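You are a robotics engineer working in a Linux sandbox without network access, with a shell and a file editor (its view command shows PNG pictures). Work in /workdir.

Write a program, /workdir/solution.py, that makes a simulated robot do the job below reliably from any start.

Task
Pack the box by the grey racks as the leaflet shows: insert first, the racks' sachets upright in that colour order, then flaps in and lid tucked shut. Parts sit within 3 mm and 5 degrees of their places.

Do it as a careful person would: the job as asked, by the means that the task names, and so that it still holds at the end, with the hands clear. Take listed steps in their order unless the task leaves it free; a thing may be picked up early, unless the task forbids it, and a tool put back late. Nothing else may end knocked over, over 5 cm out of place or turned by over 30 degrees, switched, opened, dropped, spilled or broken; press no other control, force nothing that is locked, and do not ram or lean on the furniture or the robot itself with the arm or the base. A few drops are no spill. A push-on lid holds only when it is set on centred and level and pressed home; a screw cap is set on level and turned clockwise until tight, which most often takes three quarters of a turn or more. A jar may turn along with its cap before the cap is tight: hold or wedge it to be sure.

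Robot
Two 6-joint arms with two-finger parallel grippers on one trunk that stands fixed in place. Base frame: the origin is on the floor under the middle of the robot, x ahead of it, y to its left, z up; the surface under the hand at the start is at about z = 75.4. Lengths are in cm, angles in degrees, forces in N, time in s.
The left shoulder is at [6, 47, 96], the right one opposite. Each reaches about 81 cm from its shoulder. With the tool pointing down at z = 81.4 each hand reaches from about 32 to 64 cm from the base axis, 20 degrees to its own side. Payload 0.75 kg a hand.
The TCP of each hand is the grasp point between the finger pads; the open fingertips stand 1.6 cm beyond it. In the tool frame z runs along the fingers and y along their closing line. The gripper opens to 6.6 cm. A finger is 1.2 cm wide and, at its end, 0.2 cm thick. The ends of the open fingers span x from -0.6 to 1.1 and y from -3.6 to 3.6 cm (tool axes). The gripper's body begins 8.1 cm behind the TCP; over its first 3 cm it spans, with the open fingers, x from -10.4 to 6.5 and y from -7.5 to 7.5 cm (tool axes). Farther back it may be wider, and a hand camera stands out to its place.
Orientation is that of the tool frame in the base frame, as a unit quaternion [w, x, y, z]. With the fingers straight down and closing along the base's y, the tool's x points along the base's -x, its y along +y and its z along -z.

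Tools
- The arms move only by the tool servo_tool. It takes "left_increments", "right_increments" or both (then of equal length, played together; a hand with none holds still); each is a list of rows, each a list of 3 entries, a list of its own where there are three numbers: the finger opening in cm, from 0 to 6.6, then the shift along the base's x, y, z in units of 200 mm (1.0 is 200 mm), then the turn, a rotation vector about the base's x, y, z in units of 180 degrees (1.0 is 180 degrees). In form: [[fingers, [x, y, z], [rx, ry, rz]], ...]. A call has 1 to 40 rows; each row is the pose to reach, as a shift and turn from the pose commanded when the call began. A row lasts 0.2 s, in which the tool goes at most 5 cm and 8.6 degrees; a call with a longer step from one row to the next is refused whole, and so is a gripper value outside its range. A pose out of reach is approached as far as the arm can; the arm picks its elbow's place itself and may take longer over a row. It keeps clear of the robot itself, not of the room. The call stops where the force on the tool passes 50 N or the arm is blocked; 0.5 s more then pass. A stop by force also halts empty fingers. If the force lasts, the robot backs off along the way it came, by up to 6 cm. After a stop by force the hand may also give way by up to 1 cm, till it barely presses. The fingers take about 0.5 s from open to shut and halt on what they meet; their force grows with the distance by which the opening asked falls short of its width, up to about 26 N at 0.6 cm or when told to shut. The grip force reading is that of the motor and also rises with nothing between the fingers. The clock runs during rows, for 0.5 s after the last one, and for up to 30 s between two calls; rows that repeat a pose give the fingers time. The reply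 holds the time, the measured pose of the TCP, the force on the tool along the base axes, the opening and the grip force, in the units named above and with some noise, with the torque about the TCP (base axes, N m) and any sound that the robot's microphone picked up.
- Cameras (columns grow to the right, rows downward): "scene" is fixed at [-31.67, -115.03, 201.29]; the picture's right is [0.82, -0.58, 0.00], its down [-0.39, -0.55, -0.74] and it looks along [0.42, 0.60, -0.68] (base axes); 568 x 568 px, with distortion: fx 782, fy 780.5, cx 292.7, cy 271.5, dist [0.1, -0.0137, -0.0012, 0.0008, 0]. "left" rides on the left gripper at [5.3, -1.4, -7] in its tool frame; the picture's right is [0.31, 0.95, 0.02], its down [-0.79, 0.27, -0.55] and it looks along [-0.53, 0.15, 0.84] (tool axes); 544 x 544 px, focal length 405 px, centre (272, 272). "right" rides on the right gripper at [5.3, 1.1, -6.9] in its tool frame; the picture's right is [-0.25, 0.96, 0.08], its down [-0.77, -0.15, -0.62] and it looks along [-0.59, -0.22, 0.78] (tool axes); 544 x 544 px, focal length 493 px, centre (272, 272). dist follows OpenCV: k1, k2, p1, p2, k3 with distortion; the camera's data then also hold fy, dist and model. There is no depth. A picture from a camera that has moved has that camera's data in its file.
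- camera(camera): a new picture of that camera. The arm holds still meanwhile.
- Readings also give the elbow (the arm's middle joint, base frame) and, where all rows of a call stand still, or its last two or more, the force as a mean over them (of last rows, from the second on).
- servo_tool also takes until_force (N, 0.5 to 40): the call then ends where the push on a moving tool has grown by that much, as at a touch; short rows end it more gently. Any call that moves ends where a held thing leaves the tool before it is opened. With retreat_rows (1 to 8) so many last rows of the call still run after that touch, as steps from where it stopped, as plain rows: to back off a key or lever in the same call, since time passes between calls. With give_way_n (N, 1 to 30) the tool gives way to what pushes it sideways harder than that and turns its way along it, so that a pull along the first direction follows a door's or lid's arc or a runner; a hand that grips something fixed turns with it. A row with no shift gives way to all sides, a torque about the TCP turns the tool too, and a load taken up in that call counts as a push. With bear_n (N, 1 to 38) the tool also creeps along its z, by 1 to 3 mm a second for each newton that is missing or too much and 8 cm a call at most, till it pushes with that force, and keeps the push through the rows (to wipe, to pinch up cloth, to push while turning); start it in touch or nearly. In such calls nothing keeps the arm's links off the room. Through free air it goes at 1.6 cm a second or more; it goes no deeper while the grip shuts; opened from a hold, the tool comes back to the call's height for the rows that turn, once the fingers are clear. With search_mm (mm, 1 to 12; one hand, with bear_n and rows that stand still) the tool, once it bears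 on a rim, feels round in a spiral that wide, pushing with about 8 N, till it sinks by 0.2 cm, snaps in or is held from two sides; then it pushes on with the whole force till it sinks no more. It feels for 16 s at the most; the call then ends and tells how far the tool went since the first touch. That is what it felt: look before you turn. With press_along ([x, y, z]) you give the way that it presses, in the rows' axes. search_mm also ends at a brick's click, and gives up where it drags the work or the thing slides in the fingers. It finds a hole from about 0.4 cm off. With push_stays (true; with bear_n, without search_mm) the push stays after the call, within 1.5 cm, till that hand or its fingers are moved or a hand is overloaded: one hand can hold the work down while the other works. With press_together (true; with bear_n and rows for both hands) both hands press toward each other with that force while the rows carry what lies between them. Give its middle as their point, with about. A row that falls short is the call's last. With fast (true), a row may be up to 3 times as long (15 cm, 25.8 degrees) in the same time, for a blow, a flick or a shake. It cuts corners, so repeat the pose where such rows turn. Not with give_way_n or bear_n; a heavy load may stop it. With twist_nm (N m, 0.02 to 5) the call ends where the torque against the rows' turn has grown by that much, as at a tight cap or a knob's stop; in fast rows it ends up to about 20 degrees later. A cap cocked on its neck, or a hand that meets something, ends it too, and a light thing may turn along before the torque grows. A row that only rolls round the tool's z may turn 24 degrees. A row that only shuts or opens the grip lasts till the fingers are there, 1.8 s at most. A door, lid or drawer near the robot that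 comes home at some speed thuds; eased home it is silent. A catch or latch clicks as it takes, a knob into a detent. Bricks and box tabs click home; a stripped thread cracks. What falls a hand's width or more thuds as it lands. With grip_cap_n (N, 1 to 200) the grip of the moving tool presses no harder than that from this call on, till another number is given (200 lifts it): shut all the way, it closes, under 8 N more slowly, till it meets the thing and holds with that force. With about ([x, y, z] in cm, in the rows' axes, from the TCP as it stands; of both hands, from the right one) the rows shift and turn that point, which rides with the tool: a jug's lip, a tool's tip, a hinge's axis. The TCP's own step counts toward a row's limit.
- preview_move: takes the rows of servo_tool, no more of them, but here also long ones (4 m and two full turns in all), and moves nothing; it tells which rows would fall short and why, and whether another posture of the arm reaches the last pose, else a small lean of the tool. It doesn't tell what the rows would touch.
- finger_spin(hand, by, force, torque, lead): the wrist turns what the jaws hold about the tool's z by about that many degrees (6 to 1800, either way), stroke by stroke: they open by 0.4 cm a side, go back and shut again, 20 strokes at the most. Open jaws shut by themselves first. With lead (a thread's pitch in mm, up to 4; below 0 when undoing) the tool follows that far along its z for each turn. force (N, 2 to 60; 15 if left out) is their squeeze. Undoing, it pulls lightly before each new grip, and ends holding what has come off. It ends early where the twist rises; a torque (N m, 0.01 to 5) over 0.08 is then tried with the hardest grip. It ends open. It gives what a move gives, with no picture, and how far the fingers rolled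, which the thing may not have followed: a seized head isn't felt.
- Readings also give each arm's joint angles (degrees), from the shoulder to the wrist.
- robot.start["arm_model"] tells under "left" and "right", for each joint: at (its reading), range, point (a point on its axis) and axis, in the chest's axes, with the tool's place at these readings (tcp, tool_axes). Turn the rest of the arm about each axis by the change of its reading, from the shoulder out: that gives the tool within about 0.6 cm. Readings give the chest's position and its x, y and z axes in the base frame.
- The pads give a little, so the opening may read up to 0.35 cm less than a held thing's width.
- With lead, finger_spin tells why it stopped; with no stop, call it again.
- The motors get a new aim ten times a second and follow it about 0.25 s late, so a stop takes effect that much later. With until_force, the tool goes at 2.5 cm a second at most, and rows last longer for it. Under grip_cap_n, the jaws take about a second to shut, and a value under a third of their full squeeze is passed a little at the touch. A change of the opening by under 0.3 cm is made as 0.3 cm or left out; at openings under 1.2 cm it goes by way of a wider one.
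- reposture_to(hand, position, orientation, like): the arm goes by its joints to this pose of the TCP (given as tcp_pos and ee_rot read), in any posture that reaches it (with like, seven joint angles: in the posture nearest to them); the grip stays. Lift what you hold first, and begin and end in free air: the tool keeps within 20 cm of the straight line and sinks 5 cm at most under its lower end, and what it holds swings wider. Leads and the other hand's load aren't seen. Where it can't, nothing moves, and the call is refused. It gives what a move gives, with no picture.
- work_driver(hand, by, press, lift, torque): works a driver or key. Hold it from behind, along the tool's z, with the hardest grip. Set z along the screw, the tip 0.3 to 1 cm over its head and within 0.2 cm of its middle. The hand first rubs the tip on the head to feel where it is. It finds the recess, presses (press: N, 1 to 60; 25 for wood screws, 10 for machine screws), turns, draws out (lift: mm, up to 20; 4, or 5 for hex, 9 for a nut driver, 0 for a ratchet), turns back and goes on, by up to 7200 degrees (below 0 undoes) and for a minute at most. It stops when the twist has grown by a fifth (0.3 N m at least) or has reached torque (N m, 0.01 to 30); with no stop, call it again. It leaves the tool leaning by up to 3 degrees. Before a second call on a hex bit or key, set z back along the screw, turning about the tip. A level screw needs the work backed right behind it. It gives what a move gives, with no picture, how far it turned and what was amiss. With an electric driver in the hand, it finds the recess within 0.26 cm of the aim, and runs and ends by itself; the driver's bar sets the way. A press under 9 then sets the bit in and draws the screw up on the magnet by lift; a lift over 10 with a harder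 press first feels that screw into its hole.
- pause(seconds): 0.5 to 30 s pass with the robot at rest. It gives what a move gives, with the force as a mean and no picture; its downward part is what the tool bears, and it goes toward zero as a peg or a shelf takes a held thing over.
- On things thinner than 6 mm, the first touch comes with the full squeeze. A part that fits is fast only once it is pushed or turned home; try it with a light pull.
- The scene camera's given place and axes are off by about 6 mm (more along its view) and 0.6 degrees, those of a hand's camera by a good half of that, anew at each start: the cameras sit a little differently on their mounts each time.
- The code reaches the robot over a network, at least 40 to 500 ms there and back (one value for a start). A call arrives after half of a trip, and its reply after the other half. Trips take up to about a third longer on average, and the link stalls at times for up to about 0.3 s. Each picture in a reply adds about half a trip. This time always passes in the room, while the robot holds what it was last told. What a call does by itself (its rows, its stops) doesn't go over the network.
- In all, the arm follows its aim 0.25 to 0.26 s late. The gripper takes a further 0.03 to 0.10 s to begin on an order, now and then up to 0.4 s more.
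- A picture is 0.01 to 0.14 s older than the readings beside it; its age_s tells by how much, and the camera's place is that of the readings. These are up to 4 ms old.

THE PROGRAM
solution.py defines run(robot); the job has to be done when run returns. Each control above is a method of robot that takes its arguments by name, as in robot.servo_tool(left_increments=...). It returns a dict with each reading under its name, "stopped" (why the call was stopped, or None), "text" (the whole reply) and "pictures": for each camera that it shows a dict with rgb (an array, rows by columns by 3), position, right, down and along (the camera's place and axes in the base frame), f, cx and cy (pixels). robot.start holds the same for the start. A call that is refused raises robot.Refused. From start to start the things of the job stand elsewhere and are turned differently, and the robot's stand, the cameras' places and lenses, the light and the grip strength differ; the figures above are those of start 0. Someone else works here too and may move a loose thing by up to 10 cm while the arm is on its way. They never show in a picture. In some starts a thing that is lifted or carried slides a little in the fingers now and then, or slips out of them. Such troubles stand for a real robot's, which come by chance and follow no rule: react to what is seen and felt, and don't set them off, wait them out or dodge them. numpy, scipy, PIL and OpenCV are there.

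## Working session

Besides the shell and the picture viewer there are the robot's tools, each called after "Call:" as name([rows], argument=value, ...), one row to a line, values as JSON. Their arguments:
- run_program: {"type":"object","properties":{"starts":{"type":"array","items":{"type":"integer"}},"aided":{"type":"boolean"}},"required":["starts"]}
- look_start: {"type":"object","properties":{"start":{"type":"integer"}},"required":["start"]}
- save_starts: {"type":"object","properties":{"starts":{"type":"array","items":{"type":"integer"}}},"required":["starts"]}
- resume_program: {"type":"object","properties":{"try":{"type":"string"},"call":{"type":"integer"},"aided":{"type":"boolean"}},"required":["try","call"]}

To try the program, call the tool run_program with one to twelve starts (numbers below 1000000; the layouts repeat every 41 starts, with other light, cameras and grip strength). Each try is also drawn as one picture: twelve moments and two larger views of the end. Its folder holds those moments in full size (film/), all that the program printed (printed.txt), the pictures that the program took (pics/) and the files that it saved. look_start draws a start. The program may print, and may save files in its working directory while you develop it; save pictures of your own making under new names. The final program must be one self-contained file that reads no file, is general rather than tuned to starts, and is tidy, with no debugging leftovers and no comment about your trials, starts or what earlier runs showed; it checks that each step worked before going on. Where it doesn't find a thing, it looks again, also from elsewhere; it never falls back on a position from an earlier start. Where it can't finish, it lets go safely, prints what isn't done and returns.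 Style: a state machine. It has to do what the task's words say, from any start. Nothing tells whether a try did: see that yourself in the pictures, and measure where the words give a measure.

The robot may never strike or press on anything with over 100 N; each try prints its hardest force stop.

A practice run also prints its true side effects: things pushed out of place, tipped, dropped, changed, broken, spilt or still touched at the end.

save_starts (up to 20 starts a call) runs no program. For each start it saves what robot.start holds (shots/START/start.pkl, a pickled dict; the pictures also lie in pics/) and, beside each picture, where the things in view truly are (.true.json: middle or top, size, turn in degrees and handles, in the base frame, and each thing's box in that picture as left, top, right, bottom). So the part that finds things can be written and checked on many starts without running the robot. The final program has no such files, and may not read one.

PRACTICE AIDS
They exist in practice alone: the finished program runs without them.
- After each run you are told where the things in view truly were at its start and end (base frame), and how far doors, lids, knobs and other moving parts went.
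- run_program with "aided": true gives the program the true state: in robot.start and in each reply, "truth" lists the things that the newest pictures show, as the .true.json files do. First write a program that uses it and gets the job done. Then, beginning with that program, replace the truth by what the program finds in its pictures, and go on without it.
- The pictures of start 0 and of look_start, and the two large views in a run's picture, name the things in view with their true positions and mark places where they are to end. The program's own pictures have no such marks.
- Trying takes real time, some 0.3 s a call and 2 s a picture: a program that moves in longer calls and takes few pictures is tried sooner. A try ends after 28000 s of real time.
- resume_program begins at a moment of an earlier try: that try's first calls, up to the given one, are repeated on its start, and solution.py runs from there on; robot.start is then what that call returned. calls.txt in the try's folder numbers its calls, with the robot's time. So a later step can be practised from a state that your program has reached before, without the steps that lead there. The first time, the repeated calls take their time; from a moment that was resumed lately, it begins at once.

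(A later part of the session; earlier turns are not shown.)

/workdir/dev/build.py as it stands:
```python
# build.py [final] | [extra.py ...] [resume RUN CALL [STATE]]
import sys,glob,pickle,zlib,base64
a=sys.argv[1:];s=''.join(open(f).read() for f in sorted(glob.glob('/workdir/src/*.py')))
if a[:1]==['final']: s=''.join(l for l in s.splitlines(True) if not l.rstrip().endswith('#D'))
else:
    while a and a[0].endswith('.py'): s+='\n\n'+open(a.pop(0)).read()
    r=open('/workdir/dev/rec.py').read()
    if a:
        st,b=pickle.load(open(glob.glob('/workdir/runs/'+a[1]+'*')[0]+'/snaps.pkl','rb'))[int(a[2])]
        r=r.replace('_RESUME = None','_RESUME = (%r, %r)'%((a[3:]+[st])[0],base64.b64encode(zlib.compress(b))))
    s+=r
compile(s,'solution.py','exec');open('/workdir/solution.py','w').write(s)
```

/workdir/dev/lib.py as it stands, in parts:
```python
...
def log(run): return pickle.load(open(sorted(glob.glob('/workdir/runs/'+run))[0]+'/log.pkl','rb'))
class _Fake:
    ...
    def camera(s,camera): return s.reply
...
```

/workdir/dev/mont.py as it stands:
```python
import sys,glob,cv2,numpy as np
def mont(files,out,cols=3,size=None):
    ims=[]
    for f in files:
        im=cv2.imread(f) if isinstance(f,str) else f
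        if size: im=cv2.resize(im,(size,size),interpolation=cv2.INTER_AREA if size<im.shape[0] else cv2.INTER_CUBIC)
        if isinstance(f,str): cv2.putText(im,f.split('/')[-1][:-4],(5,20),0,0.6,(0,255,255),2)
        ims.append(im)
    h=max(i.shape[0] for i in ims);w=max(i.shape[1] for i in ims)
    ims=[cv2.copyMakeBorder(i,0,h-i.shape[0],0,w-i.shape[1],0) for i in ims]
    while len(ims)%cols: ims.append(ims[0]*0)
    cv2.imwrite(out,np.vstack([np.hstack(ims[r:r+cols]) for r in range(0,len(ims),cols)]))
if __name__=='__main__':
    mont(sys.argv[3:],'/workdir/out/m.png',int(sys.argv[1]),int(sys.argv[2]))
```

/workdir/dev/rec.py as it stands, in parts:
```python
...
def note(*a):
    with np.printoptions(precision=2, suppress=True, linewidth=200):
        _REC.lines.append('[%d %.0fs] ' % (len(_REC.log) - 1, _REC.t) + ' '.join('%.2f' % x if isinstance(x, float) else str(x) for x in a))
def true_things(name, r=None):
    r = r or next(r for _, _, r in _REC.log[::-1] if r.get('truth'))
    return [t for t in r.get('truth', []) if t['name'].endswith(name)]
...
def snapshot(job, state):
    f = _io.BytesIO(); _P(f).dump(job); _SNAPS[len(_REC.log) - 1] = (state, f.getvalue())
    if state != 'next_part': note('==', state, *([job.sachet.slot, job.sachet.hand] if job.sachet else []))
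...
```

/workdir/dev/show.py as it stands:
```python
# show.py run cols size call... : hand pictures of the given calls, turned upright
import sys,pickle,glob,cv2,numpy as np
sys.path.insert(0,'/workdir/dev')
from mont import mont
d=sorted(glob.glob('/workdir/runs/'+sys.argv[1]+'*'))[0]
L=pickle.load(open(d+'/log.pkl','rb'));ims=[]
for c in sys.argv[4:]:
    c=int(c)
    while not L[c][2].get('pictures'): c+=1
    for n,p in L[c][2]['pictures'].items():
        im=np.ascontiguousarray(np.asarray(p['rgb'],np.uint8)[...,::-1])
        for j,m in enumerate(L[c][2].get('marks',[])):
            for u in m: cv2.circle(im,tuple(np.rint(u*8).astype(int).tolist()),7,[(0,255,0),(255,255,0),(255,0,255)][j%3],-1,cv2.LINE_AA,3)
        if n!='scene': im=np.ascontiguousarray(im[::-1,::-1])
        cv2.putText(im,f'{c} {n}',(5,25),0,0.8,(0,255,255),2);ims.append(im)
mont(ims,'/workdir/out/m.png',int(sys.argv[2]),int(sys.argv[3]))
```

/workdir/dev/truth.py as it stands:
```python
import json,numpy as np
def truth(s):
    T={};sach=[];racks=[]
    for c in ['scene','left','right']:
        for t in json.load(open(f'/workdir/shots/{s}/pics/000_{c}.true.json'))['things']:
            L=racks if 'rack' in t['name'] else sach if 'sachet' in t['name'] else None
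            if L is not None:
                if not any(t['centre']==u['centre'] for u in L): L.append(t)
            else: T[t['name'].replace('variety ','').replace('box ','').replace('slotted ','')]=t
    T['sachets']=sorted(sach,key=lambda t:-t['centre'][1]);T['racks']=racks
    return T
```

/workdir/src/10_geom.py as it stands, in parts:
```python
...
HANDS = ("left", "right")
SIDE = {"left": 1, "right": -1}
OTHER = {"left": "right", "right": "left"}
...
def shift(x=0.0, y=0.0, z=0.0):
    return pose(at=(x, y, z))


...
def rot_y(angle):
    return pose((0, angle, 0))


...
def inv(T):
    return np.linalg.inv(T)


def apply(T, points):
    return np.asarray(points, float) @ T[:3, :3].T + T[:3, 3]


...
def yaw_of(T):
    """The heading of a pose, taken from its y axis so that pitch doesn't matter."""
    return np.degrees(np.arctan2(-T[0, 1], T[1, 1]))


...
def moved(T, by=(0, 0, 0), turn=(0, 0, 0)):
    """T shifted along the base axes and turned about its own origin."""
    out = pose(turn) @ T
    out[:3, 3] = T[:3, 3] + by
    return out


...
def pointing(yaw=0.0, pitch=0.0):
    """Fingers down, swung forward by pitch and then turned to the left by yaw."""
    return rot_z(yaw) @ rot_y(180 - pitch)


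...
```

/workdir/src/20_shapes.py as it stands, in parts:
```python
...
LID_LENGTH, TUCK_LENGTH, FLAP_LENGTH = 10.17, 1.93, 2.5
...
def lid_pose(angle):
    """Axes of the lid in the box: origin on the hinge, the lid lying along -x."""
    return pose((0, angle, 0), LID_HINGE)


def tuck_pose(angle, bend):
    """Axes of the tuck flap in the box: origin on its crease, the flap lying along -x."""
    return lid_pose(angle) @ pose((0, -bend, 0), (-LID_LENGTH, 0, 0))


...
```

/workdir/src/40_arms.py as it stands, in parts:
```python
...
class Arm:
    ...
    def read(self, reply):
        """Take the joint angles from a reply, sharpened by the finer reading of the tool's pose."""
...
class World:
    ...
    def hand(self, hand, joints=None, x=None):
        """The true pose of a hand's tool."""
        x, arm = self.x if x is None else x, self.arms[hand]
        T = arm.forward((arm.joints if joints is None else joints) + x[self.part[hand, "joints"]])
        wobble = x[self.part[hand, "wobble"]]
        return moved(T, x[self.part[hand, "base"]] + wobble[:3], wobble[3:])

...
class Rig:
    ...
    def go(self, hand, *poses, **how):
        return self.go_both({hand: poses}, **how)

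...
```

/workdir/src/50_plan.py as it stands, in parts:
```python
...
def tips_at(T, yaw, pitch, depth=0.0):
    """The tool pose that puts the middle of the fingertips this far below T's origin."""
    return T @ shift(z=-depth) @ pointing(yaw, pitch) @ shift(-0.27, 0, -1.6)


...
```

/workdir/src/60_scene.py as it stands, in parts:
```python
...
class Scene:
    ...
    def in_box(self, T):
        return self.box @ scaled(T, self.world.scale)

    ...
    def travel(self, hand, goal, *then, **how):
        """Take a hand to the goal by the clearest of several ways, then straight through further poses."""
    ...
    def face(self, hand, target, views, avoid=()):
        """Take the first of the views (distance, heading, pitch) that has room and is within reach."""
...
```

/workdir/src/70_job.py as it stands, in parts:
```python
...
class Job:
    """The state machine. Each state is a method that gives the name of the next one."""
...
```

```bash
cd /workdir && cut -c1-170 runs/012_start25/notes.txt | tr -s ' ' | head -90
```

```text
[0 0s] == survey
[3 4s] rack left 0.83
[5 5s] rack right 0.83
[7 8s] leaflet 0.71
[9 11s] leaflet 0.67
[9 11s] icons [ 21.55 49.36 121.19 354.83 278.02]
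[12 17s] search box 0.82
[14 20s] search box 0.84
[16 22s] measure box right 0.84 434 [-0.3 0.05 -0.07 -1.77 0.37 0.13] -> [41.18 0.7 -3.5 ] z 75.36 k 1.003
[18 26s] measure box right 0.86 437 [-0.37 0.54 -0.13 -0.11 0.2 0.35] -> [41.07 1.01 -3.48] z 75.31 k 0.980
[21 32s] measure box left 0.82 445 [-0.56 -0.48 0.56 0.35 -0.67 -3.73] -> [40.75 1.03 -3.3 ] z 75.39 k 0.979
[23 35s] measure box left 0.88 375 [-0.12 -0.14 0.1 -0.23 0.14 0.02] -> [40.68 1.05 -3.13] z 75.54 k 0.976
[27 43s] search insert 0.83
[29 46s] search insert 0.81
[31 50s] sachet left 0 0.45 105.48
[31 50s] sachet left 1 0.41 -91.31
[31 50s] sachet left 2 0.69 45.51
[31 50s] sachet left 3 0.81 23.34
[31 50s] sachet left 4 0.80 93.75
[33 54s] sachet right 0 0.74 -6.95
[33 54s] sachet right 1 0.56 -2.08
[33 54s] sachet right 2 0.62 16.82
[33 54s] sachet right 3 0.47 -77.62
[33 54s] sachet right 4 0.60 48.86
[33 54s] ['orange', 'yellow', 'green', 'red', 'purple'] ['ol', 'or', 'yl', 'yr', 'gl', 'gl', 'rr', 'rr', 'pl', 'pr']
[33 54s] == place_box
[33 54s] plan left [38. 0.] -0.00
[36 62s] measure box left 0.85 466 [ 0.11 0.02 0.03 0.27 -0.16 0.01] -> [40.68 1.03 -3.07] z 75.60 k 0.976
[47 82s] measure box left 0.84 461 [ 0.02 0. 0.06 0.13 -0.16 0.27] -> [37.98 -0.03 0.23] z 75.60 k 0.976
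[48 86s] == take_insert
[50 89s] search insert 0.82
[50 89s] measure insert left 0.84 610 [-0.07 -0.07 0.06 0.03 -0.04 0.16] -> [ 50.92 18.47 -19.5 ] z 75.69 k 0.974
[52 92s] measure insert left 0.87 444 [-0.09 0.05 -0.07 0.16 -0.07 -0.02] -> [ 50.88 18.5 -19.4 ] z 75.62 k 0.976
[58 100s] width 5.51 5.49
[59 103s] == set_insert
[61 107s] measure box right 0.89 394 [-0.15 -0.03 0.03 -0.05 -0.02 0.1 ] -> [37.89 -0.06 0.29] z 75.64 k 0.975
[67 115s] held left 0.83 [ 0.18 -0.13 0.06 0.05 -0.78 -0.24]
[67 115s] measure box left 0.85 51 [-0.04 0. -0.02 0.03 0.03 -0.03] -> [37.88 -0.06 0.3 ] z 75.66 k 0.976
[68 115s] held right 0.86 [-0.02 -0.02 -0.02 -0.02 0.3 0.21]
[68 115s] measure box right 0.85 221 [-0.02 -0.03 -0.02 -0.13 0.06 -0.03] -> [37.88 -0.05 0.31] z 75.68 k 0.975
[68 115s] CMP insert mine [ 0.09 -0.29 10.77] true-mine [ 0.01 -0.01 -0.04]
[73 121s] held left 0.83 [ 0.02 0.01 0.02 -0.08 -0.29 -0.21]
[73 121s] measure box left FAIL -> [37.88 -0.05 0.31] z 75.68 k 0.975
[74 121s] held right 0.87 [-0.05 -0.02 0.03 -0.13 0.52 0.15]
[74 121s] measure box right 0.87 175 [-0.01 -0.02 -0.01 -0.14 0.09 0.02] -> [37.89 -0.05 0.34] z 75.71 k 0.975
[74 121s] CMP insert mine [0.06 0.03 8.63] true-mine [-0.06 -0.03 0. ]
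[81 129s] CMP insert mine [-0.07 -0.14 1.52] true-mine [0.07 0.04 0.01]
[84 134s] == check_insert
[86 136s] measure box left 0.87 294 [ 0.1 -0.07 -0.01 -0.01 -0.02 -0.23] -> [37.97 -0.1 0.13] z 75.70 k 0.975
[86 136s] insert in box 0.80 [-0.04 0.07 0.08 0.11 -0.18 -0.14]
[86 136s] CMP insert mine [-0.04 0.06 1.53] true-mine [-0.06 -0.06 0. ]
[86 136s] == take_sachet 0 left
[88 139s] sight 0.70 [ 0. 0. 0. -0. -0. 0.]
[90 142s] sight 0.41 [ 0. 0.08 -0. -0. 0. -0. ]
[97 152s] pitch 20 width 0.08
[99 155s] == set_sachet 0 left
[103 159s] held 0.81 [ 0.16 0. -0.08 -0. 1. 0. ]
[103 159s] measure box right 0.91 185 [ 0. -0. 0.01 -0.01 -0.08 -0.05] -> [37.95 -0.11 0.08] z 75.71 k 0.975
[103 159s] CMP sachet mine [ 0.12 5.46 10.29] true-mine [-0.02 -0.26 0.14]
[108 165s] CMP sachet mine [-0.1 5.64 3.29] true-mine [-0. -0.14 0.14]
[111 169s] == check_sachet 0 left
[112 169s] measure box right 0.90 255 [-0.02 0.2 0.02 -0.04 -0.06 0.3 ] -> [37.94 0.01 0.34] z 75.69 k 0.976
[112 169s] seated 0.81 [ 0.16 0.17 -0. -0. 0. -0. ]
[112 169s] CMP sachet mine [-0. 5.63 3.07] true-mine [-0.1 -0.13 0.16]
[112 169s] == take_sachet 1 right
[115 175s] sight 0.63 [-0. 0.08 0. -0. 0. 0. ]
[117 177s] sight 0.55 [-0. -0. 0. 0. 0. 1.]
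[122 188s] pitch 25 width 0.15
[124 191s] == set_sachet 1 right
[128 197s] held 0.66 [ 0.13 0. 0.01 -0. 3. 0. ]
[128 197s] measure box left 0.88 209 [-0.13 0.1 0.04 0.11 0.15 -0.02] -> [37.9 0.04 0.36] z 75.72 k 0.976
[128 197s] CMP sachet mine [ 0.15 4.33 10.29] true-mine [-0.15 -0.13 -0.06]
[133 203s] CMP sachet mine [-0.04 4.54 3.45] true-mine [-0.06 -0.24 0.08]
[136 208s] == check_sachet 1 right
[137 208s] measure box left 0.88 324 [-0.01 0.01 0.02 0.04 0.04 -0.02] -> [37.89 0.05 0.35] z 75.73 k 0.976
[137 208s] seated 0.86 [ 0.08 -0.25 0. 0. 0. -0. ]
[137 208s] CMP sachet mine [-0.01 4.4 3.08] true-mine [ 0.11 -0.2 0.15]
[137 208s] == take_sachet 2 left
[140 214s] sight 0.68 [-0.16 0.08 0. -0. -0. -0. ]
[142 217s] sight 0.45 [ 0. 0.08 0. -0. -0. 0. ]
[150 232s] pitch 20 width 0.19
[152 235s] == set_sachet 2 left
[156 240s] held 0.81 [ 0.16 0. 0. -0. 1. 0. ]
[156 240s] measure box right 0.85 237 [ 0.04 0.05 0.01 0.01 -0.05 -0.04] -> [37.88 0.06 0.33] z 75.73 k 0.976
[156 240s] CMP sachet mine [ 0.1 3.04 10.32] true-mine [-0. 0.06 0.01]
[163 248s] CMP sachet mine [0.19 3.26 3.36] true-mine [ 0.01 -0.06 0.07]
[166 252s] == check_sachet 2 left
[167 252s] measure box right 0.88 323 [-0.01 0.01 -0.01 -0.03 0.08 0.17] -> [37.89 0.07 0.47] z 75.73 k 0.976
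[167 252s] seated 0.72 [ 0.46 0.58 0. 0. -0. -0. ]
[167 252s] CMP sachet mine [-0.01 3.16 3.08] true-mine [0.21 0.04 0.15]
```

```bash
cd /workdir && grep -E "CMP sachet|width|TEXT|STOP|TIGHT|real" runs/012_start25/notes.txt | tail -32 | sed 's/CMP sachet mine//;s/true-mine/d/' | tr -s ' ' | paste - - ; python3 - <<'EOF'
exec(open('/workdir/dev/lib.py').read())
L=log('012*')
for i in range(len(L)-1,0,-1):
    r=L[i][2]
    if r.get('pictures'): break
print(i)
for t in sorted([t for t in r['truth'] if 'sachet' in t['name'] and 'corners' in t],key=lambda t:-t['centre'][1])[:10]: print(t['centre'],t['top_z'],[c[1:] for c in t['corners']])
EOF
python3 dev/show.py 012 3 480 102 127 128 349 353 363
```

```text
[156 240s] [ 0.1 3.04 10.32] d [-0. 0.06 0.01]	[163 248s] [0.19 3.26 3.36] d [ 0.01 -0.06 0.07]
[167 252s] [-0.01 3.16 3.08] d [0.21 0.04 0.15]	[177 272s] pitch 20 width 0.19
[183 280s] [-0.22 1.76 10.83] d [ 0.02 -0.46 -0.4 ]	[189 288s] [-0.13 1.99 3.45] d [ 0.03 -0.19 -0.32]
[193 293s] [-0.01 1.92 3.08] d [-0.09 -0.12 0.15]	[203 314s] pitch 20 width 0.19
[209 322s] [-0.06 0.68 10.35] d [ 0.06 -0.08 0.08]	[216 330s] [-0.16 0.8 3.34] d [ 0.06 -0.1 0.09]
[220 335s] [-0.02 0.68 3.08] d [-0.08 0.02 0.15]	[233 359s] pitch 20 width 0.23
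[239 366s] [-0.14 -0.63 10.39] d [ 0.04 -0.17 -0.16]	[248 376s] [ 0.18 -0.53 3.4 ] d [ 0.12 -0.17 -0.07]
[252 381s] [-0.02 -0.55 3.08] d [ 0.32 -0.15 0.15]	[262 400s] pitch 20 width 0.11
[268 407s] [-0.4 -1.92 10.66] d [ 0.1 -0.48 -0.53]	[275 415s] [ 0.14 -1.85 3.42] d [ 0.16 -0.25 -0.29]
[279 420s] [-0.02 -1.79 3.08] d [ 0.32 -0.31 0.15]	[289 442s] pitch 20 width 0.23
[295 449s] [-0.09 -3.06 10.17] d [-0.01 0.06 0.06]	[299 454s] [ 0.06 -3.14 3.51] d [ 0.04 -0.16 0.02]
[303 458s] [-0.03 -3.03 3.08] d [ 0.03 -0.27 0.15]	[313 479s] pitch 25 width 0.23
[319 487s] [-0.25 -4.28 9.78] d [ 0.05 -0.12 0.05]	[328 498s] [ 0.09 -4.23 3.9 ] d [ 0.11 -0.17 0.13]
[332 502s] [-0.03 -4.27 3.08] d [ 0.23 -0.13 0.15]	[343 523s] pitch 20 width 0.19
[349 530s] [-0.28 -5.58 9.9 ] d [-0.02 -0.02 0.23]	[356 539s] [-0.19 -5.49 3.35] d [-0.11 -0.21 0.38]
[360 544s] [-0.03 -5.51 3.08] d [-0.27 -0.09 0.15]	[364 554s] real 920.83 cpu 19.67
363
[37.2, 5.0, 79.0] 81.9 [[5.3, 76.2], [4.6, 81.9], [4.9, 81.9], [5.5, 76.2]]
[37.3, 3.6, 79.0] 81.9 [[4.0, 76.2], [3.0, 81.9], [3.0, 81.7], [4.0, 76.2]]
[37.5, 2.5, 79.0] 81.9 [[2.6, 76.2], [2.3, 81.9], [2.4, 81.9], [2.8, 76.2]]
[37.3, 1.1, 79.0] 81.9 [[1.3, 77.2], [0.5, 81.7], [0.8, 81.8], [1.4, 77.3]]
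[37.2, 0.0, 79.0] 81.9 [[0.0, 80.8], [-0.1, 76.2], [-0.1, 81.9], [0.1, 79.6]]
[37.7, -1.2, 79.0] 81.9 [[-1.4, 81.9], [-1.6, 81.9], [-0.9, 76.2], [-1.0, 76.2]]
[37.7, -2.4, 79.0] 82.0 [[-2.5, 80.6], [-2.7, 81.8], [-2.5, 76.2], [-2.4, 76.2]]
[37.5, -3.6, 79.0] 81.9 [[-3.4, 81.9], [-3.7, 76.2], [-3.6, 76.2], [-3.3, 81.9]]
[37.6, -4.8, 79.0] 81.9 [[-4.6, 81.9], [-5.2, 76.2], [-5.1, 76.2], [-4.4, 81.9]]
[37.2, -6.0, 79.0] 81.8 [[-5.6, 81.8], [-6.3, 76.2], [-6.2, 76.2], [-5.6, 81.8]]
```

View /workdir/out/m.png

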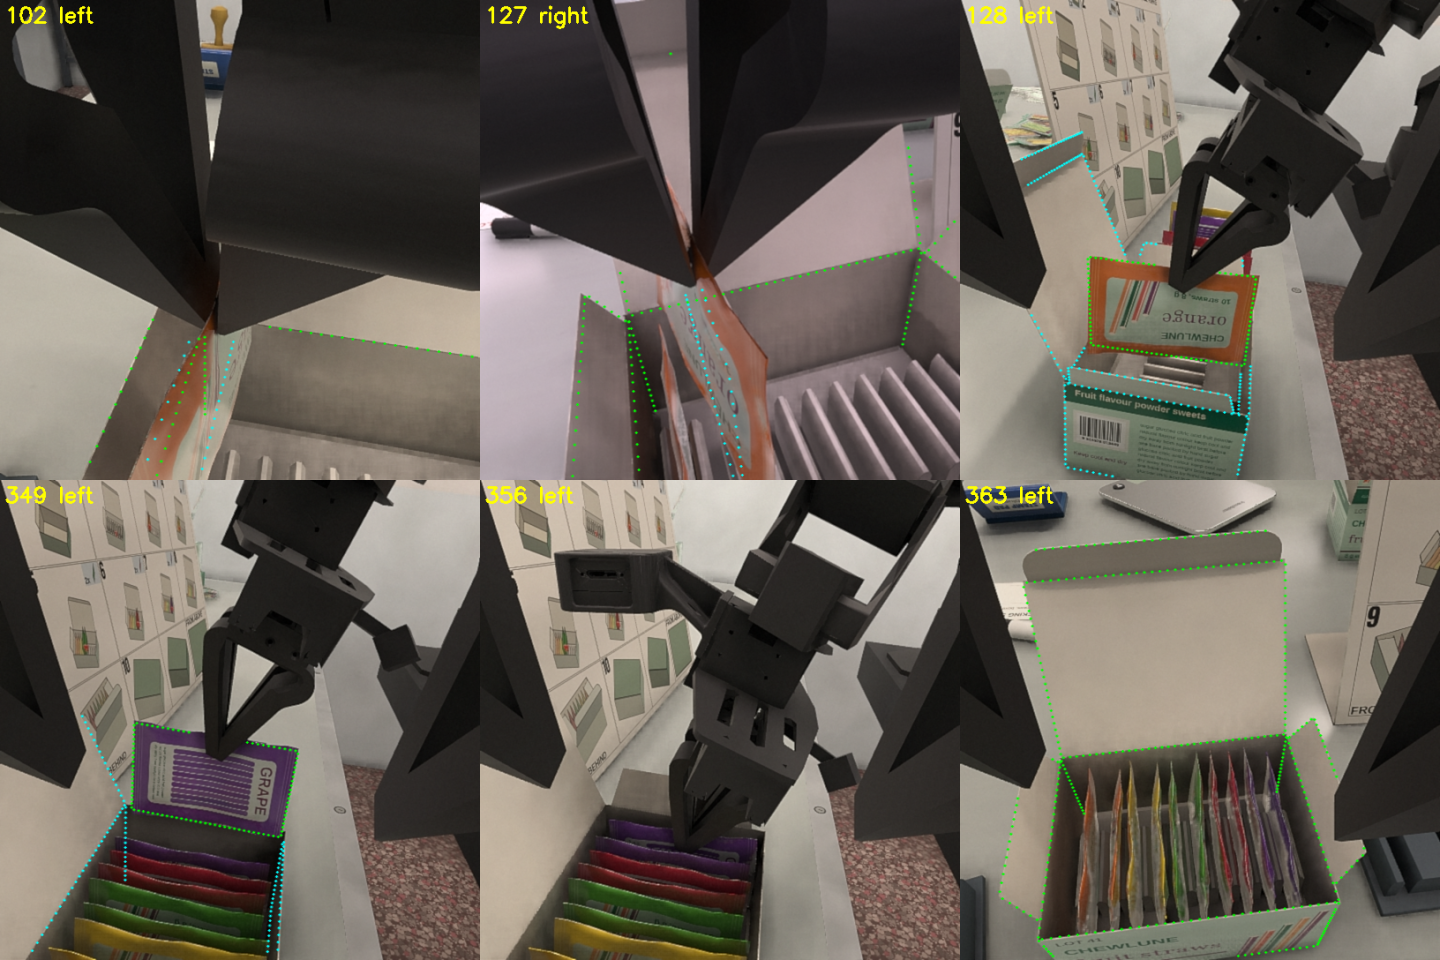

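```bash
cd /workdir && cat > dev/x4.py <<'EOF'
def _x(self):
    rig=self.rig;W=self.world;S=self.scene;robot=rig.robot;go=rig.go
    def ang(tag,cam='right'):
        r=robot.camera(camera=cam)
        note(tag,*['%s %s'%(t['name'][12:15],t['now']) for t in sorted(r['truth'],key=lambda t:t['name']) if 'now' in t],*[(t['centre'],t['yaw'],t['tilt']) for t in true_things('variety box',r)],
             *[apply(inv(S.box)@W.hand('left'),[.76,s*rig.arms['left'].width/2,1.6])[::2]/W.scale for s in(-1,1)])
    def watch(h): S.face(h,S.in_box(shift(-2,0,7))[:3,3],[(d,yaw_of(S.box)-SIDE[h]*a,30) for a in(72,60) for d in(27,30)])
    for h in HANDS[::-1]:
        s=SIDE[h];watch(OTHER[h])
        tip=lambda y,z:tips_at(S.in_box(shift(-1,s*y,z)),-s*50,25)
        S.travel(h,tip(10,11),tip(9.6,8.0),opening=0)
        go(h,tip(7,8.2),tip(6.1,7.9),tip(5.5,7.2),speed=2.5); ang('flap down',OTHER[h])
        go(h,tip(5.5,12),speed=6); ang('flap free',OTHER[h])
    def hp(a,r,w,off=0):
        lean=np.interp(a,[40,100],[5,-12])
        P=apply(lid_pose(a),[-r,np.interp(a,[40,90],[0,2]),off])
        return S.in_box(shift(*P))@rot_y(-lean)@pointing(-90,np.interp(a,[40,90],[15,30]))@shift(-0.76,-w/2,-1.6)
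    S.travel(h,moved(hp(115,8,6.6,off=2),(0,0,6)),hp(115,8,6.6,off=2),opening=6.6); ang('behind')
    go(h,*[hp(a,8,6.6) for a in (100,85,70,55)],speed=5); ang('55')
    go(h,hp(40,7.5,6.6),hp(28,7,6.6),hp(17,6,6.6),speed=4); ang('17')
    snapshot(self,'x')
    for a,bend in [(17,38),(22,55),(26,68),(29,78),(31,88),(32,98)]:
        Q=apply(tuck_pose(a,bend),[-TUCK_LENGTH,0,0]);P=apply(lid_pose(a),[-6,0,0])
        w=-(apply(rot_y(5),Q-P)[0])*W.scale
        go(h,hp(a,6,w),speed=3,opening=w,rest=2); ang('a%d b%d w%.1f'%(a,bend,w))
    for a in (24,18,13,10,7,4):
        go(h,hp(a,5.9,w),speed=3); ang('a%d'%a)
    w=5.5
    go(h,hp(4,5.9,w),speed=3,opening=w); ang('open')
    go(h,hp(-3,5.9,w),speed=3,opening=w,touching=True); ang('press')
    go(h,moved(hp(0,5.9,w),(0,0,8)),speed=5); ang('free')
    return 'done'
Job.x=_x
EOF
python3 dev/build.py dev/x4.py resume 012 364 x
```

```text
(no output)
```

Call:
resume_program(try="012_start25", call=364, aided=true)

```text
start 25: the program ran to its end; ended at 612 s after 48 calls; force stops 0; side effects: none; picture: runs/013_start25/film.png
truly, at the start (base frame, cm): variety box middle [40.2, 0.7, 79.0], turned -93.0 degrees; slotted insert middle [50.6, 18.2, 77.1], turned -110.0 degrees; orange sachet middle [37.3, -18.9, 79.5]; orange sachet middle [33.7, 15.9, 79.5]; lemon sachet middle [38.1, -24.9, 79.5]; lemon sachet middle [33.1, 18.9, 79.5]; apple sachet middle [34.4, 13.0, 79.5]; apple sachet middle [31.7, 24.8, 79.5]; berry sachet middle [37.2, -15.8, 79.5]; berry sachet middle [37.2, -12.8, 79.5]; grape sachet middle [37.3, -21.9, 79.5]; grape sachet middle [32.4, 21.9, 79.5]; variety box left dust flap middle [40.9, 8.1, 83.3], turned to 118.0 degrees (shut 0.0, open 150.0); variety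 box right dust flap middle [40.0, -6.6, 83.3], turned to 118.0 degrees (shut 0.0, open 150.0); variety box tuck flap middle [49.3, 0.2, 92.3], turned to 62.0 degrees (shut 10.0, open 80.0); variety box lid middle [47.4, 0.3, 87.0], turned to 115.0 degrees (shut 0.0, open 115.0)
truly, at the end (base frame, cm): variety box middle [31.4, -0.6, 79.0], turned -89.0 degrees; slotted insert middle [31.4, -0.7, 77.3], turned -89.0 degrees; orange sachet middle [31.6, 3.4, 79.0]; orange sachet middle [31.6, 4.8, 79.0]; lemon sachet middle [31.7, 0.9, 78.9]; lemon sachet middle [31.7, 2.3, 79.0]; apple sachet middle [31.7, -1.5, 79.0]; apple sachet middle [31.7, -0.1, 79.0]; berry sachet middle [31.8, -3.8, 79.0]; berry sachet middle [31.7, -2.5, 79.0]; grape sachet middle [31.7, -6.2, 79.0]; grape sachet middle [31.8, -5.0, 79.0]; variety box lid middle [35.6, -0.5, 87.4], turned to 80.8 degrees (shut 0.0, open 115.0); variety box tuck flap middle [34.2, -0.6, 92.9], turned to 64.6 degrees (shut 10.0, open 80.0); variety box left dust flap middle [31.5, 5.4, 83.1], turned to 46.7 degrees (shut 0.0, open 150.0); variety box right dust flap middle [31.7, -6.7, 83.2], turned to 51.7 degrees (shut 0.0, open 150.0)
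truly, parts that move: variety box left dust flap turns from 0 (shut) to 150 (open) degrees: 118 at the start, 6.1 to 118 on the way, 46.7 at the end; variety box right dust flap turns from 0 (shut) to 150 (open) degrees: 118 at the start, 15.2 to 118 on the way, 51.7 at the end; variety box tuck flap turns from 10 (shut) to 80 (open) degrees: 62 at the start, 15.3 to 64.6 on the way, 64.6 at the end; variety box lid turns from 0 (shut) to 115 (open) degrees: 115 at the start, 67.5 to 116.7 on the way, 80.8 at the end
```

```bash
cd /workdir; d=$(ls -d runs/* | tail -1); echo $d; cut -c1-170 $d/notes.txt | tr -d "'(),"| tr -s ' '; head -3 $d/calls.txt
```

```text
runs/013_start25
[0 0s] == x
[4 564s] flap down lef 118.0 lid 115.3 rig 15.2 tuc 62.0 [37.4 -0.3 79.0] -89.0 0 [-9.71 17.99] [-3.05 17.81]
[6 566s] flap free lef 118.0 lid 115.3 rig 52.0 tuc 62.0 [37.4 -0.3 79.0] -90.0 0 [-9.71 17.99] [-3.05 17.81]
[10 574s] flap down lef 6.1 lid 115.3 rig 52.0 tuc 62.0 [37.4 -0.4 79.0] -89.0 0 [-1.18 6.69] [-1.18 6.69]
[12 577s] flap free lef 47.0 lid 115.3 rig 52.0 tuc 62.0 [37.4 -0.4 79.0] -89.0 0 [-1.29 11.64] [-1.29 11.64]
[14 580s] behind lef 47.0 lid 116.7 rig 52.0 tuc 62.1 [37.4 -0.4 79.0] -90.0 0 [ 3.9 14.11] [10.48 12.52]
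[16 584s] 55 lef 47.0 lid 69.0 rig 51.4 tuc 62.1 [36.0 -0.8 79.0] -88.0 0 [-5.9 13.95] [ 0.87 14.15]
[18 587s] 17 lef 47.0 lid 68.5 rig 49.3 tuc 53.2 [32.5 -1.3 79.0] -85.0 0 [-7.36 8.09] [-0.62 8.69]
[18 587s] == x
[20 589s] a17 b38 w5.6 lef 47.0 lid 69.2 rig 51.0 tuc 33.5 [32.0 -1.2 79.0] -86.0 0 [-6.51 7.55] [-0.93 8.02]
[22 591s] a22 b55 w5.3 lef 47.0 lid 71.5 rig 51.6 tuc 58.3 [32.0 -1.2 79.0] -86.0 0 [-5.72 8.62] [-0.45 9.02]
[24 592s] a26 b68 w5.0 lef 47.0 lid 73.4 rig 51.6 tuc 55.6 [32.0 -1.2 79.0] -86.0 0 [-5.29 8.69] [-0.02 9.14]
[26 594s] a29 b78 w4.7 lef 47.0 lid 81.9 rig 51.6 tuc 58.3 [32.0 -1.2 79.0] -86.0 0 [-4.8 9.49] [0.16 9.96]
[28 596s] a31 b88 w4.5 lef 47.0 lid 81.9 rig 51.6 tuc 58.3 [32.0 -1.2 79.0] -86.0 0 [-4.41 9.46] [0.16 9.85]
[30 597s] a32 b98 w4.2 lef 47.0 lid 81.9 rig 51.6 tuc 58.3 [32.0 -1.2 79.0] -86.0 0 [-4.13 9.57] [0.13 9.96]
[32 599s] a24 lef 47.0 lid 82.7 rig 51.6 tuc 46.5 [32.0 -1.2 79.0] -86.0 0 [-4.18 9.01] [0.08 9.41]
[34 600s] a18 lef 47.0 lid 82.0 rig 51.6 tuc 23.1 [32.0 -1.2 79.0] -86.0 0 [-4.63 8.24] [-0.37 8.61]
[36 602s] a13 lef 47.0 lid 81.3 rig 51.6 tuc 15.4 [32.0 -1.2 79.0] -86.0 0 [-4.7 7.93] [-0.43 8.31]
[38 603s] a10 lef 47.0 lid 79.5 rig 51.6 tuc 15.5 [32.1 -1.3 79.0] -86.0 1 [-4.75 7.86] [-0.49 8.26]
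[40 605s] a7 lef 47.0 lid 78.9 rig 51.6 tuc 15.4 [32.1 -1.3 79.0] -86.0 1 [-4.79 7.8 ] [-0.49 8.23]
[42 606s] a4 lef 47.0 lid 79.0 rig 51.6 tuc 15.4 [32.1 -1.3 79.0] -86.0 0 [-4.86 7.78] [-0.52 8.21]
[44 608s] open lef 47.0 lid 68.5 rig 50.1 tuc 20.5 [32.4 -1.3 79.4] -87.0 5 [-5.79 7.45] [-0.07 8.06]
[46 610s] press lef 46.6 lid 67.5 rig 48.0 tuc 20.8 [32.4 -1.3 79.4] -87.0 5 [-5.94 7.36] [-0.1 8.01]
[48 612s] free lef 46.7 lid 80.8 rig 51.7 tuc 64.6 [31.4 -0.6 79.0] -89.0 0 [-7.32 11.19] [-1.64 11.45]
[48 612s] == done
[48 612s] real 148.77 cpu 0.72
1 2.0 s servo_tool
2 3.5 s servo_tool
3 3.6 s camera
```

```bash
cd /workdir && ls && wc -l src/*.py dev/*.py && cat src/10_geom.py src/20_shapes.py
```

```text
dev
out
pics
runs
shots
solution.py
src
start0
    91 src/10_geom.py
   152 src/20_shapes.py
   280 src/30_vision.py
   295 src/40_arms.py
   146 src/50_plan.py
   252 src/60_scene.py
   269 src/70_job.py
    98 dev/an1.py
    92 dev/an2.py
    48 dev/boxfit.py
    12 dev/build.py
     7 dev/fing.py
    35 dev/kin0.py
    36 dev/lib.py
    14 dev/mont.py
    18 dev/ov.py
    25 dev/plantest.py
    42 dev/probe_lib.py
    69 dev/rec.py
    16 dev/show.py
    11 dev/truth.py
   103 dev/vis0.py
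    30 dev/x1.py
    46 dev/x2.py
    31 dev/x3.py
    33 dev/x4.py
  2251 total
import itertools
from dataclasses import dataclass
from functools import cached_property

import cv2
import numpy as np
from scipy.optimize import linear_sum_assignment
from scipy.spatial.transform import Rotation

HANDS = ("left", "right")
SIDE = {"left": 1, "right": -1}
OTHER = {"left": "right", "right": "left"}


# ---------------------------------------------------------------- geometry
# A pose is a 4 x 4 matrix. Lengths are in cm and angles in degrees.

def pose(turn=(0, 0, 0), at=(0, 0, 0)):
    """The pose with this rotation vector and this origin."""
    T = np.eye(4)
    T[:3, :3] = cv2.Rodrigues(np.radians(np.asarray(turn, float)))[0]
    T[:3, 3] = at
    return T


def shift(x=0.0, y=0.0, z=0.0):
    return pose(at=(x, y, z))


def rot_x(angle):
    return pose((angle, 0, 0))


def rot_y(angle):
    return pose((0, angle, 0))


def rot_z(angle):
    return pose((0, 0, angle))


def inv(T):
    return np.linalg.inv(T)


def apply(T, points):
    return np.asarray(points, float) @ T[:3, :3].T + T[:3, 3]


def turn_of(T):
    return Rotation.from_matrix(T[:3, :3]).as_rotvec(degrees=True)


def yaw_of(T):
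    """The heading of a pose, taken from its y axis so that pitch doesn't matter."""
    return np.degrees(np.arctan2(-T[0, 1], T[1, 1]))


def wrap(angle, period=360):
    return (angle + period / 2) % period - period / 2


def norm(v):
    return np.linalg.norm(v, axis=-1)


def unit(v):
    return v / (norm(v)[..., None] + 1e-12)


def moved(T, by=(0, 0, 0), turn=(0, 0, 0)):
    """T shifted along the base axes and turned about its own origin."""
    out = pose(turn) @ T
    out[:3, 3] = T[:3, 3] + by
    return out


def gap(A, B):
    """The shift and the turn (base axes) that lead from A to B."""
    return B[:3, 3] - A[:3, 3], turn_of(B @ inv(A))


def pointing(yaw=0.0, pitch=0.0):
    """Fingers down, swung forward by pitch and then turned to the left by yaw."""
    return rot_z(yaw) @ rot_y(180 - pitch)


def read_pose(reply, hand):
    w, x, y, z = reply[hand + "_ee_rot"]
    return pose(Rotation.from_quat([x, y, z, w]).as_rotvec(degrees=True), reply[hand + "_tcp_pos"])


# ---------------------------------------------------------------- the things' shapes
# Sizes are nominal: the common scale of box, insert, racks and sachets is measured.
# Box axes: origin in the middle of its foot, x toward the lid's hinge, y to the left.

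BOX_X, BOX_Y, BOX_Z = 5.2, 6.98, 6.6
LID_HINGE = np.array([5.21, 0.0, 6.75])
LID_LENGTH, TUCK_LENGTH, FLAP_LENGTH = 10.17, 1.93, 2.5
LID_OPEN, TUCK_OPEN, FLAP_OPEN = 115.0, 37.0, 118.0
RIB_PITCH, RIB_X, RIB_TOP = 1.268, 2.2, 2.7
INSERT_X, INSERT_Y = 4.88, 6.69
SACHET_X, SACHET_HEIGHT = 4.62, 5.9
RACK_FLOOR, RACK_PITCH, SEAT_FLOOR = 0.82, 3.09, 0.2
HUES = {"red": 1, "orange": 23, "yellow": 48, "green": 105, "purple": -78}
LEAFLET_Y, LEAFLET_TOP, LEAFLET_LEAN = 21.2, 30.6, 15.0
LEAFLET_CELL, LEAFLET_ROWS = 10.3, (27.5, 18.5, 9.55)


class Shape:
    """Straight edges to look for, and the parallelograms that may hide them."""

    def __init__(self, edges, faces=(), step=0.4):
        edges = np.asarray(edges, float)
        span = edges[:, 1] - edges[:, 0]
        counts = np.maximum(1, np.rint(norm(span) / step)).astype(int)
        self.edge = np.repeat(np.arange(len(edges)), counts)
        part = np.concatenate([(np.arange(n) + 0.5) / n for n in counts])
        self.points = edges[self.edge, 0] + part[:, None] * span[self.edge]
        self.along = unit(span)[self.edge]
        faces = np.asarray(faces, float).reshape(-1, 3, 3)
        u, v = faces[:, 1] - faces[:, 0], faces[:, 2] - faces[:, 0]
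        self.corners = faces[:, 0]
        self.to_face = np.linalg.inv(np.stack([u, v, unit(np.cross(u, v))], 2))

    def hides(self, points, eye):
        a = np.einsum("fij,nfj->nfi", self.to_face, points[:, None] - self.corners)
        b = np.einsum("fij,fj->fi", self.to_face, eye - self.corners)
        beyond = (a[..., 2] * b[:, 2] < 0) & (np.abs(a[..., 2]) > 0.07)
        hit = a[..., :2] + a[..., 2:] / (a[..., 2:] - b[:, 2:] + 1e-12) * (b[:, :2] - a[..., :2])
        return (beyond & ((hit > 0) & (hit < 1)).all(-1)).any(1)


def both_sides(items):
    items = np.asarray(items, float)
    return list(items) + list(items * [1, -1, 1])


def lid_pose(angle):
    """Axes of the lid in the box: origin on the hinge, the lid lying along -x."""
    return pose((0, angle, 0), LID_HINGE)


def tuck_pose(angle, bend):
    """Axes of the tuck flap in the box: origin on its crease, the flap lying along -x."""
    return lid_pose(angle) @ pose((0, -bend, 0), (-LID_LENGTH, 0, 0))


def flap_parts(side, angle):
    y = side * (BOX_Y - FLAP_LENGTH * np.cos(np.radians(angle)))
    z = BOX_Z + FLAP_LENGTH * np.sin(np.radians(angle))
    a, b, c, d = [-4.32, side * BOX_Y, 6.55], [-3.85, y, z], [4.52, y, z], [4.92, side * BOX_Y, 6.55]
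    return [[a, b], [b, c], [c, d]], [[a, d, [a[0], y, z]]]


def lid_parts(angle, bend):
    hinge = LID_HINGE + [0, 6.88, 0]
    crease, tip, far = apply(tuck_pose(angle, bend), [[0, 6.9, 0], [-TUCK_LENGTH, 5.8, 0], [-TUCK_LENGTH, 6.9, 0]])
    flip = np.array([1, -1, 1])
    return (both_sides([[hinge, crease]]) + [[crease, crease * flip], [tip, tip * flip]],
            [[hinge, hinge * flip, crease], [crease, crease * flip, far]])


BOX_WALLS = [np.multiply(wall, [BOX_X * side, BOX_Y * side, BOX_Z]) for side in (1, -1)
             for wall in ([[1, -1, 0], [1, 1, 0], [1, -1, 1]], [[-1, 1, 0], [1, 1, 0], [-1, 1, 1]])]


def box_shape(empty=False, lid=(LID_OPEN, TUCK_OPEN), flaps=(FLAP_OPEN, FLAP_OPEN)):
    """The box; a lid or flaps given as None are left out."""
    x, y, z = BOX_X, BOX_Y, BOX_Z
    edges = [[[-5.12, -y, z], [-5.12, y, z]], [[x, -y, 6.7], [x, y, 6.7]], [[-x, -y, 0], [-x, y, 0]]]
    edges += both_sides([[[-x, y, 6.55], [x, y, 6.55]], [[-x, y, 0], [-5.12, y, z]], [[x, y, 0], [x, y, z]],
                         [[-x, y + 0.08, 0.05], [x, y + 0.08, 0.05]]])
    faces = list(BOX_WALLS)
    if empty:
        edges += [[[x, -y, 0.1], [x, y, 0.1]]] + both_sides([[[-x, y - 0.08, 0.15], [x, y - 0.08, 0.15]]])
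    parts = [flap_parts(side, angle) for side, angle in zip((1, -1), flaps or ())]
    for more_edges, more_faces in parts + ([lid_parts(*lid)] if lid else []):
        edges += more_edges
        faces += more_faces
    return Shape(edges, faces)


def insert_shape(in_box=False):
    edges, faces = [], []
    for y, s in itertools.product(RIB_PITCH * np.arange(-5, 6), (1, -1)):
        top, flank, x = y + s * 0.11, y + s * 0.275, RIB_X
        edges += [[[-x, top, RIB_TOP], [x, top, RIB_TOP]], [[-x, flank, 2.39], [x, flank, 2.39]]]
        edges += [[[end, flank, 0.3], [end, flank, 2.39]] for end in (x, -x)]
        faces += [[[-x - 0.02, flank, 0], [x + 0.02, flank, 0], [-x - 0.02, flank, 2.39]],
                  [[-x, flank, 2.39], [x, flank, 2.39], [-x, top, RIB_TOP]]]
    for x in (INSERT_X, -INSERT_X):
        edges += [[[x, -INSERT_Y, 0.05], [x, INSERT_Y, 0.05]]]
        edges += both_sides([[[x, INSERT_Y, 0.05], [np.sign(x) * RIB_X, INSERT_Y, 0.05]]])
    return Shape(edges, faces + (BOX_WALLS if in_box else []), 0.5)


def on_leaflet(points):
    """Points on the leaflet's face, given as (to the left, up), in the axes of its foot."""
    return apply(rot_y(LEAFLET_LEAN), np.insert(np.asarray(points, float), 0, 0, axis=-1))


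def leaflet_shape():
    edges = [[[left, 0.8], [left, LEAFLET_ROWS[0]]] for left in LEAFLET_CELL * np.arange(-1, 2)]
    edges += [[[left, 0], [left, LEAFLET_TOP]] for left in (LEAFLET_Y, -LEAFLET_Y)]
    edges += [[[20.5, up], [-20.5, up]] for up in (0, LEAFLET_TOP) + LEAFLET_ROWS]
    return Shape(on_leaflet(edges), step=0.8)


def rack_seat(slot):
    """A sachet's pose in its rack. A sachet's origin is the middle of its top edge."""
    return shift(0, (2 - slot) * RACK_PITCH, RACK_FLOOR + SACHET_HEIGHT)


def box_seat(slot):
    return shift(0, (4.5 - slot) * RIB_PITCH, SEAT_FLOOR + SACHET_HEIGHT)


def finger_shape(opening):
    """The fingers' outline in tool axes, running so that the finger is always on the same side."""
    edges = np.array([[[1.203, 1.189, -0.6], [0.757, 0.231, 1.6]],
                      [[0.757, 0, 1.6], [-0.211, 0, 1.6]],
                      [[-0.211, 0, 1.6], [-1.502, 0.357, -2.0]]]) + [0, opening / 2, 0]
    return Shape(list(edges) + list(edges[:, ::-1] * [1, -1, 1]), step=0.15)


# Two convex pieces of a finger, from its gripping face outward (tool axes).
FINGER_PIECES = (
    [[0.76, 0, 1.6], [0.76, 0.23, 1.6], [-0.21, 0, 1.6], [1.85, 0.1, -3.7], [1.85, 2.55, -3.7], [-2.1, 0.5, -3.7]],
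    [[1.9, 0.2, -3.4], [1.9, 3.2, -3.4], [-2.1, 0.5, -3.7], [2.4, 0.4, -6.5], [2.4, 3.6, -6.5], [-3.3, 0.85, -7.0]],
)

EMPTY_BOX = box_shape(empty=True)
OPEN_BOX = box_shape()
BOX_BODY = box_shape(lid=None, flaps=None)
INSERT = insert_shape()
RIBS = insert_shape(in_box=True)

LEAFLET = leaflet_shape()

# Where the repeating edges of insert and leaflet would go on, had they been counted wrongly.
PAST_INSERT = Shape(both_sides([[[-RIB_X, y, RIB_TOP], [RIB_X, y, RIB_TOP]] for y in 6 * RIB_PITCH + np.array([-0.1, 0.2])]))
PAST_LEAFLET = Shape(both_sides(on_leaflet([[[23, up], [30, up]] for up in (0,) + LEAFLET_ROWS])), step=1.5)
```

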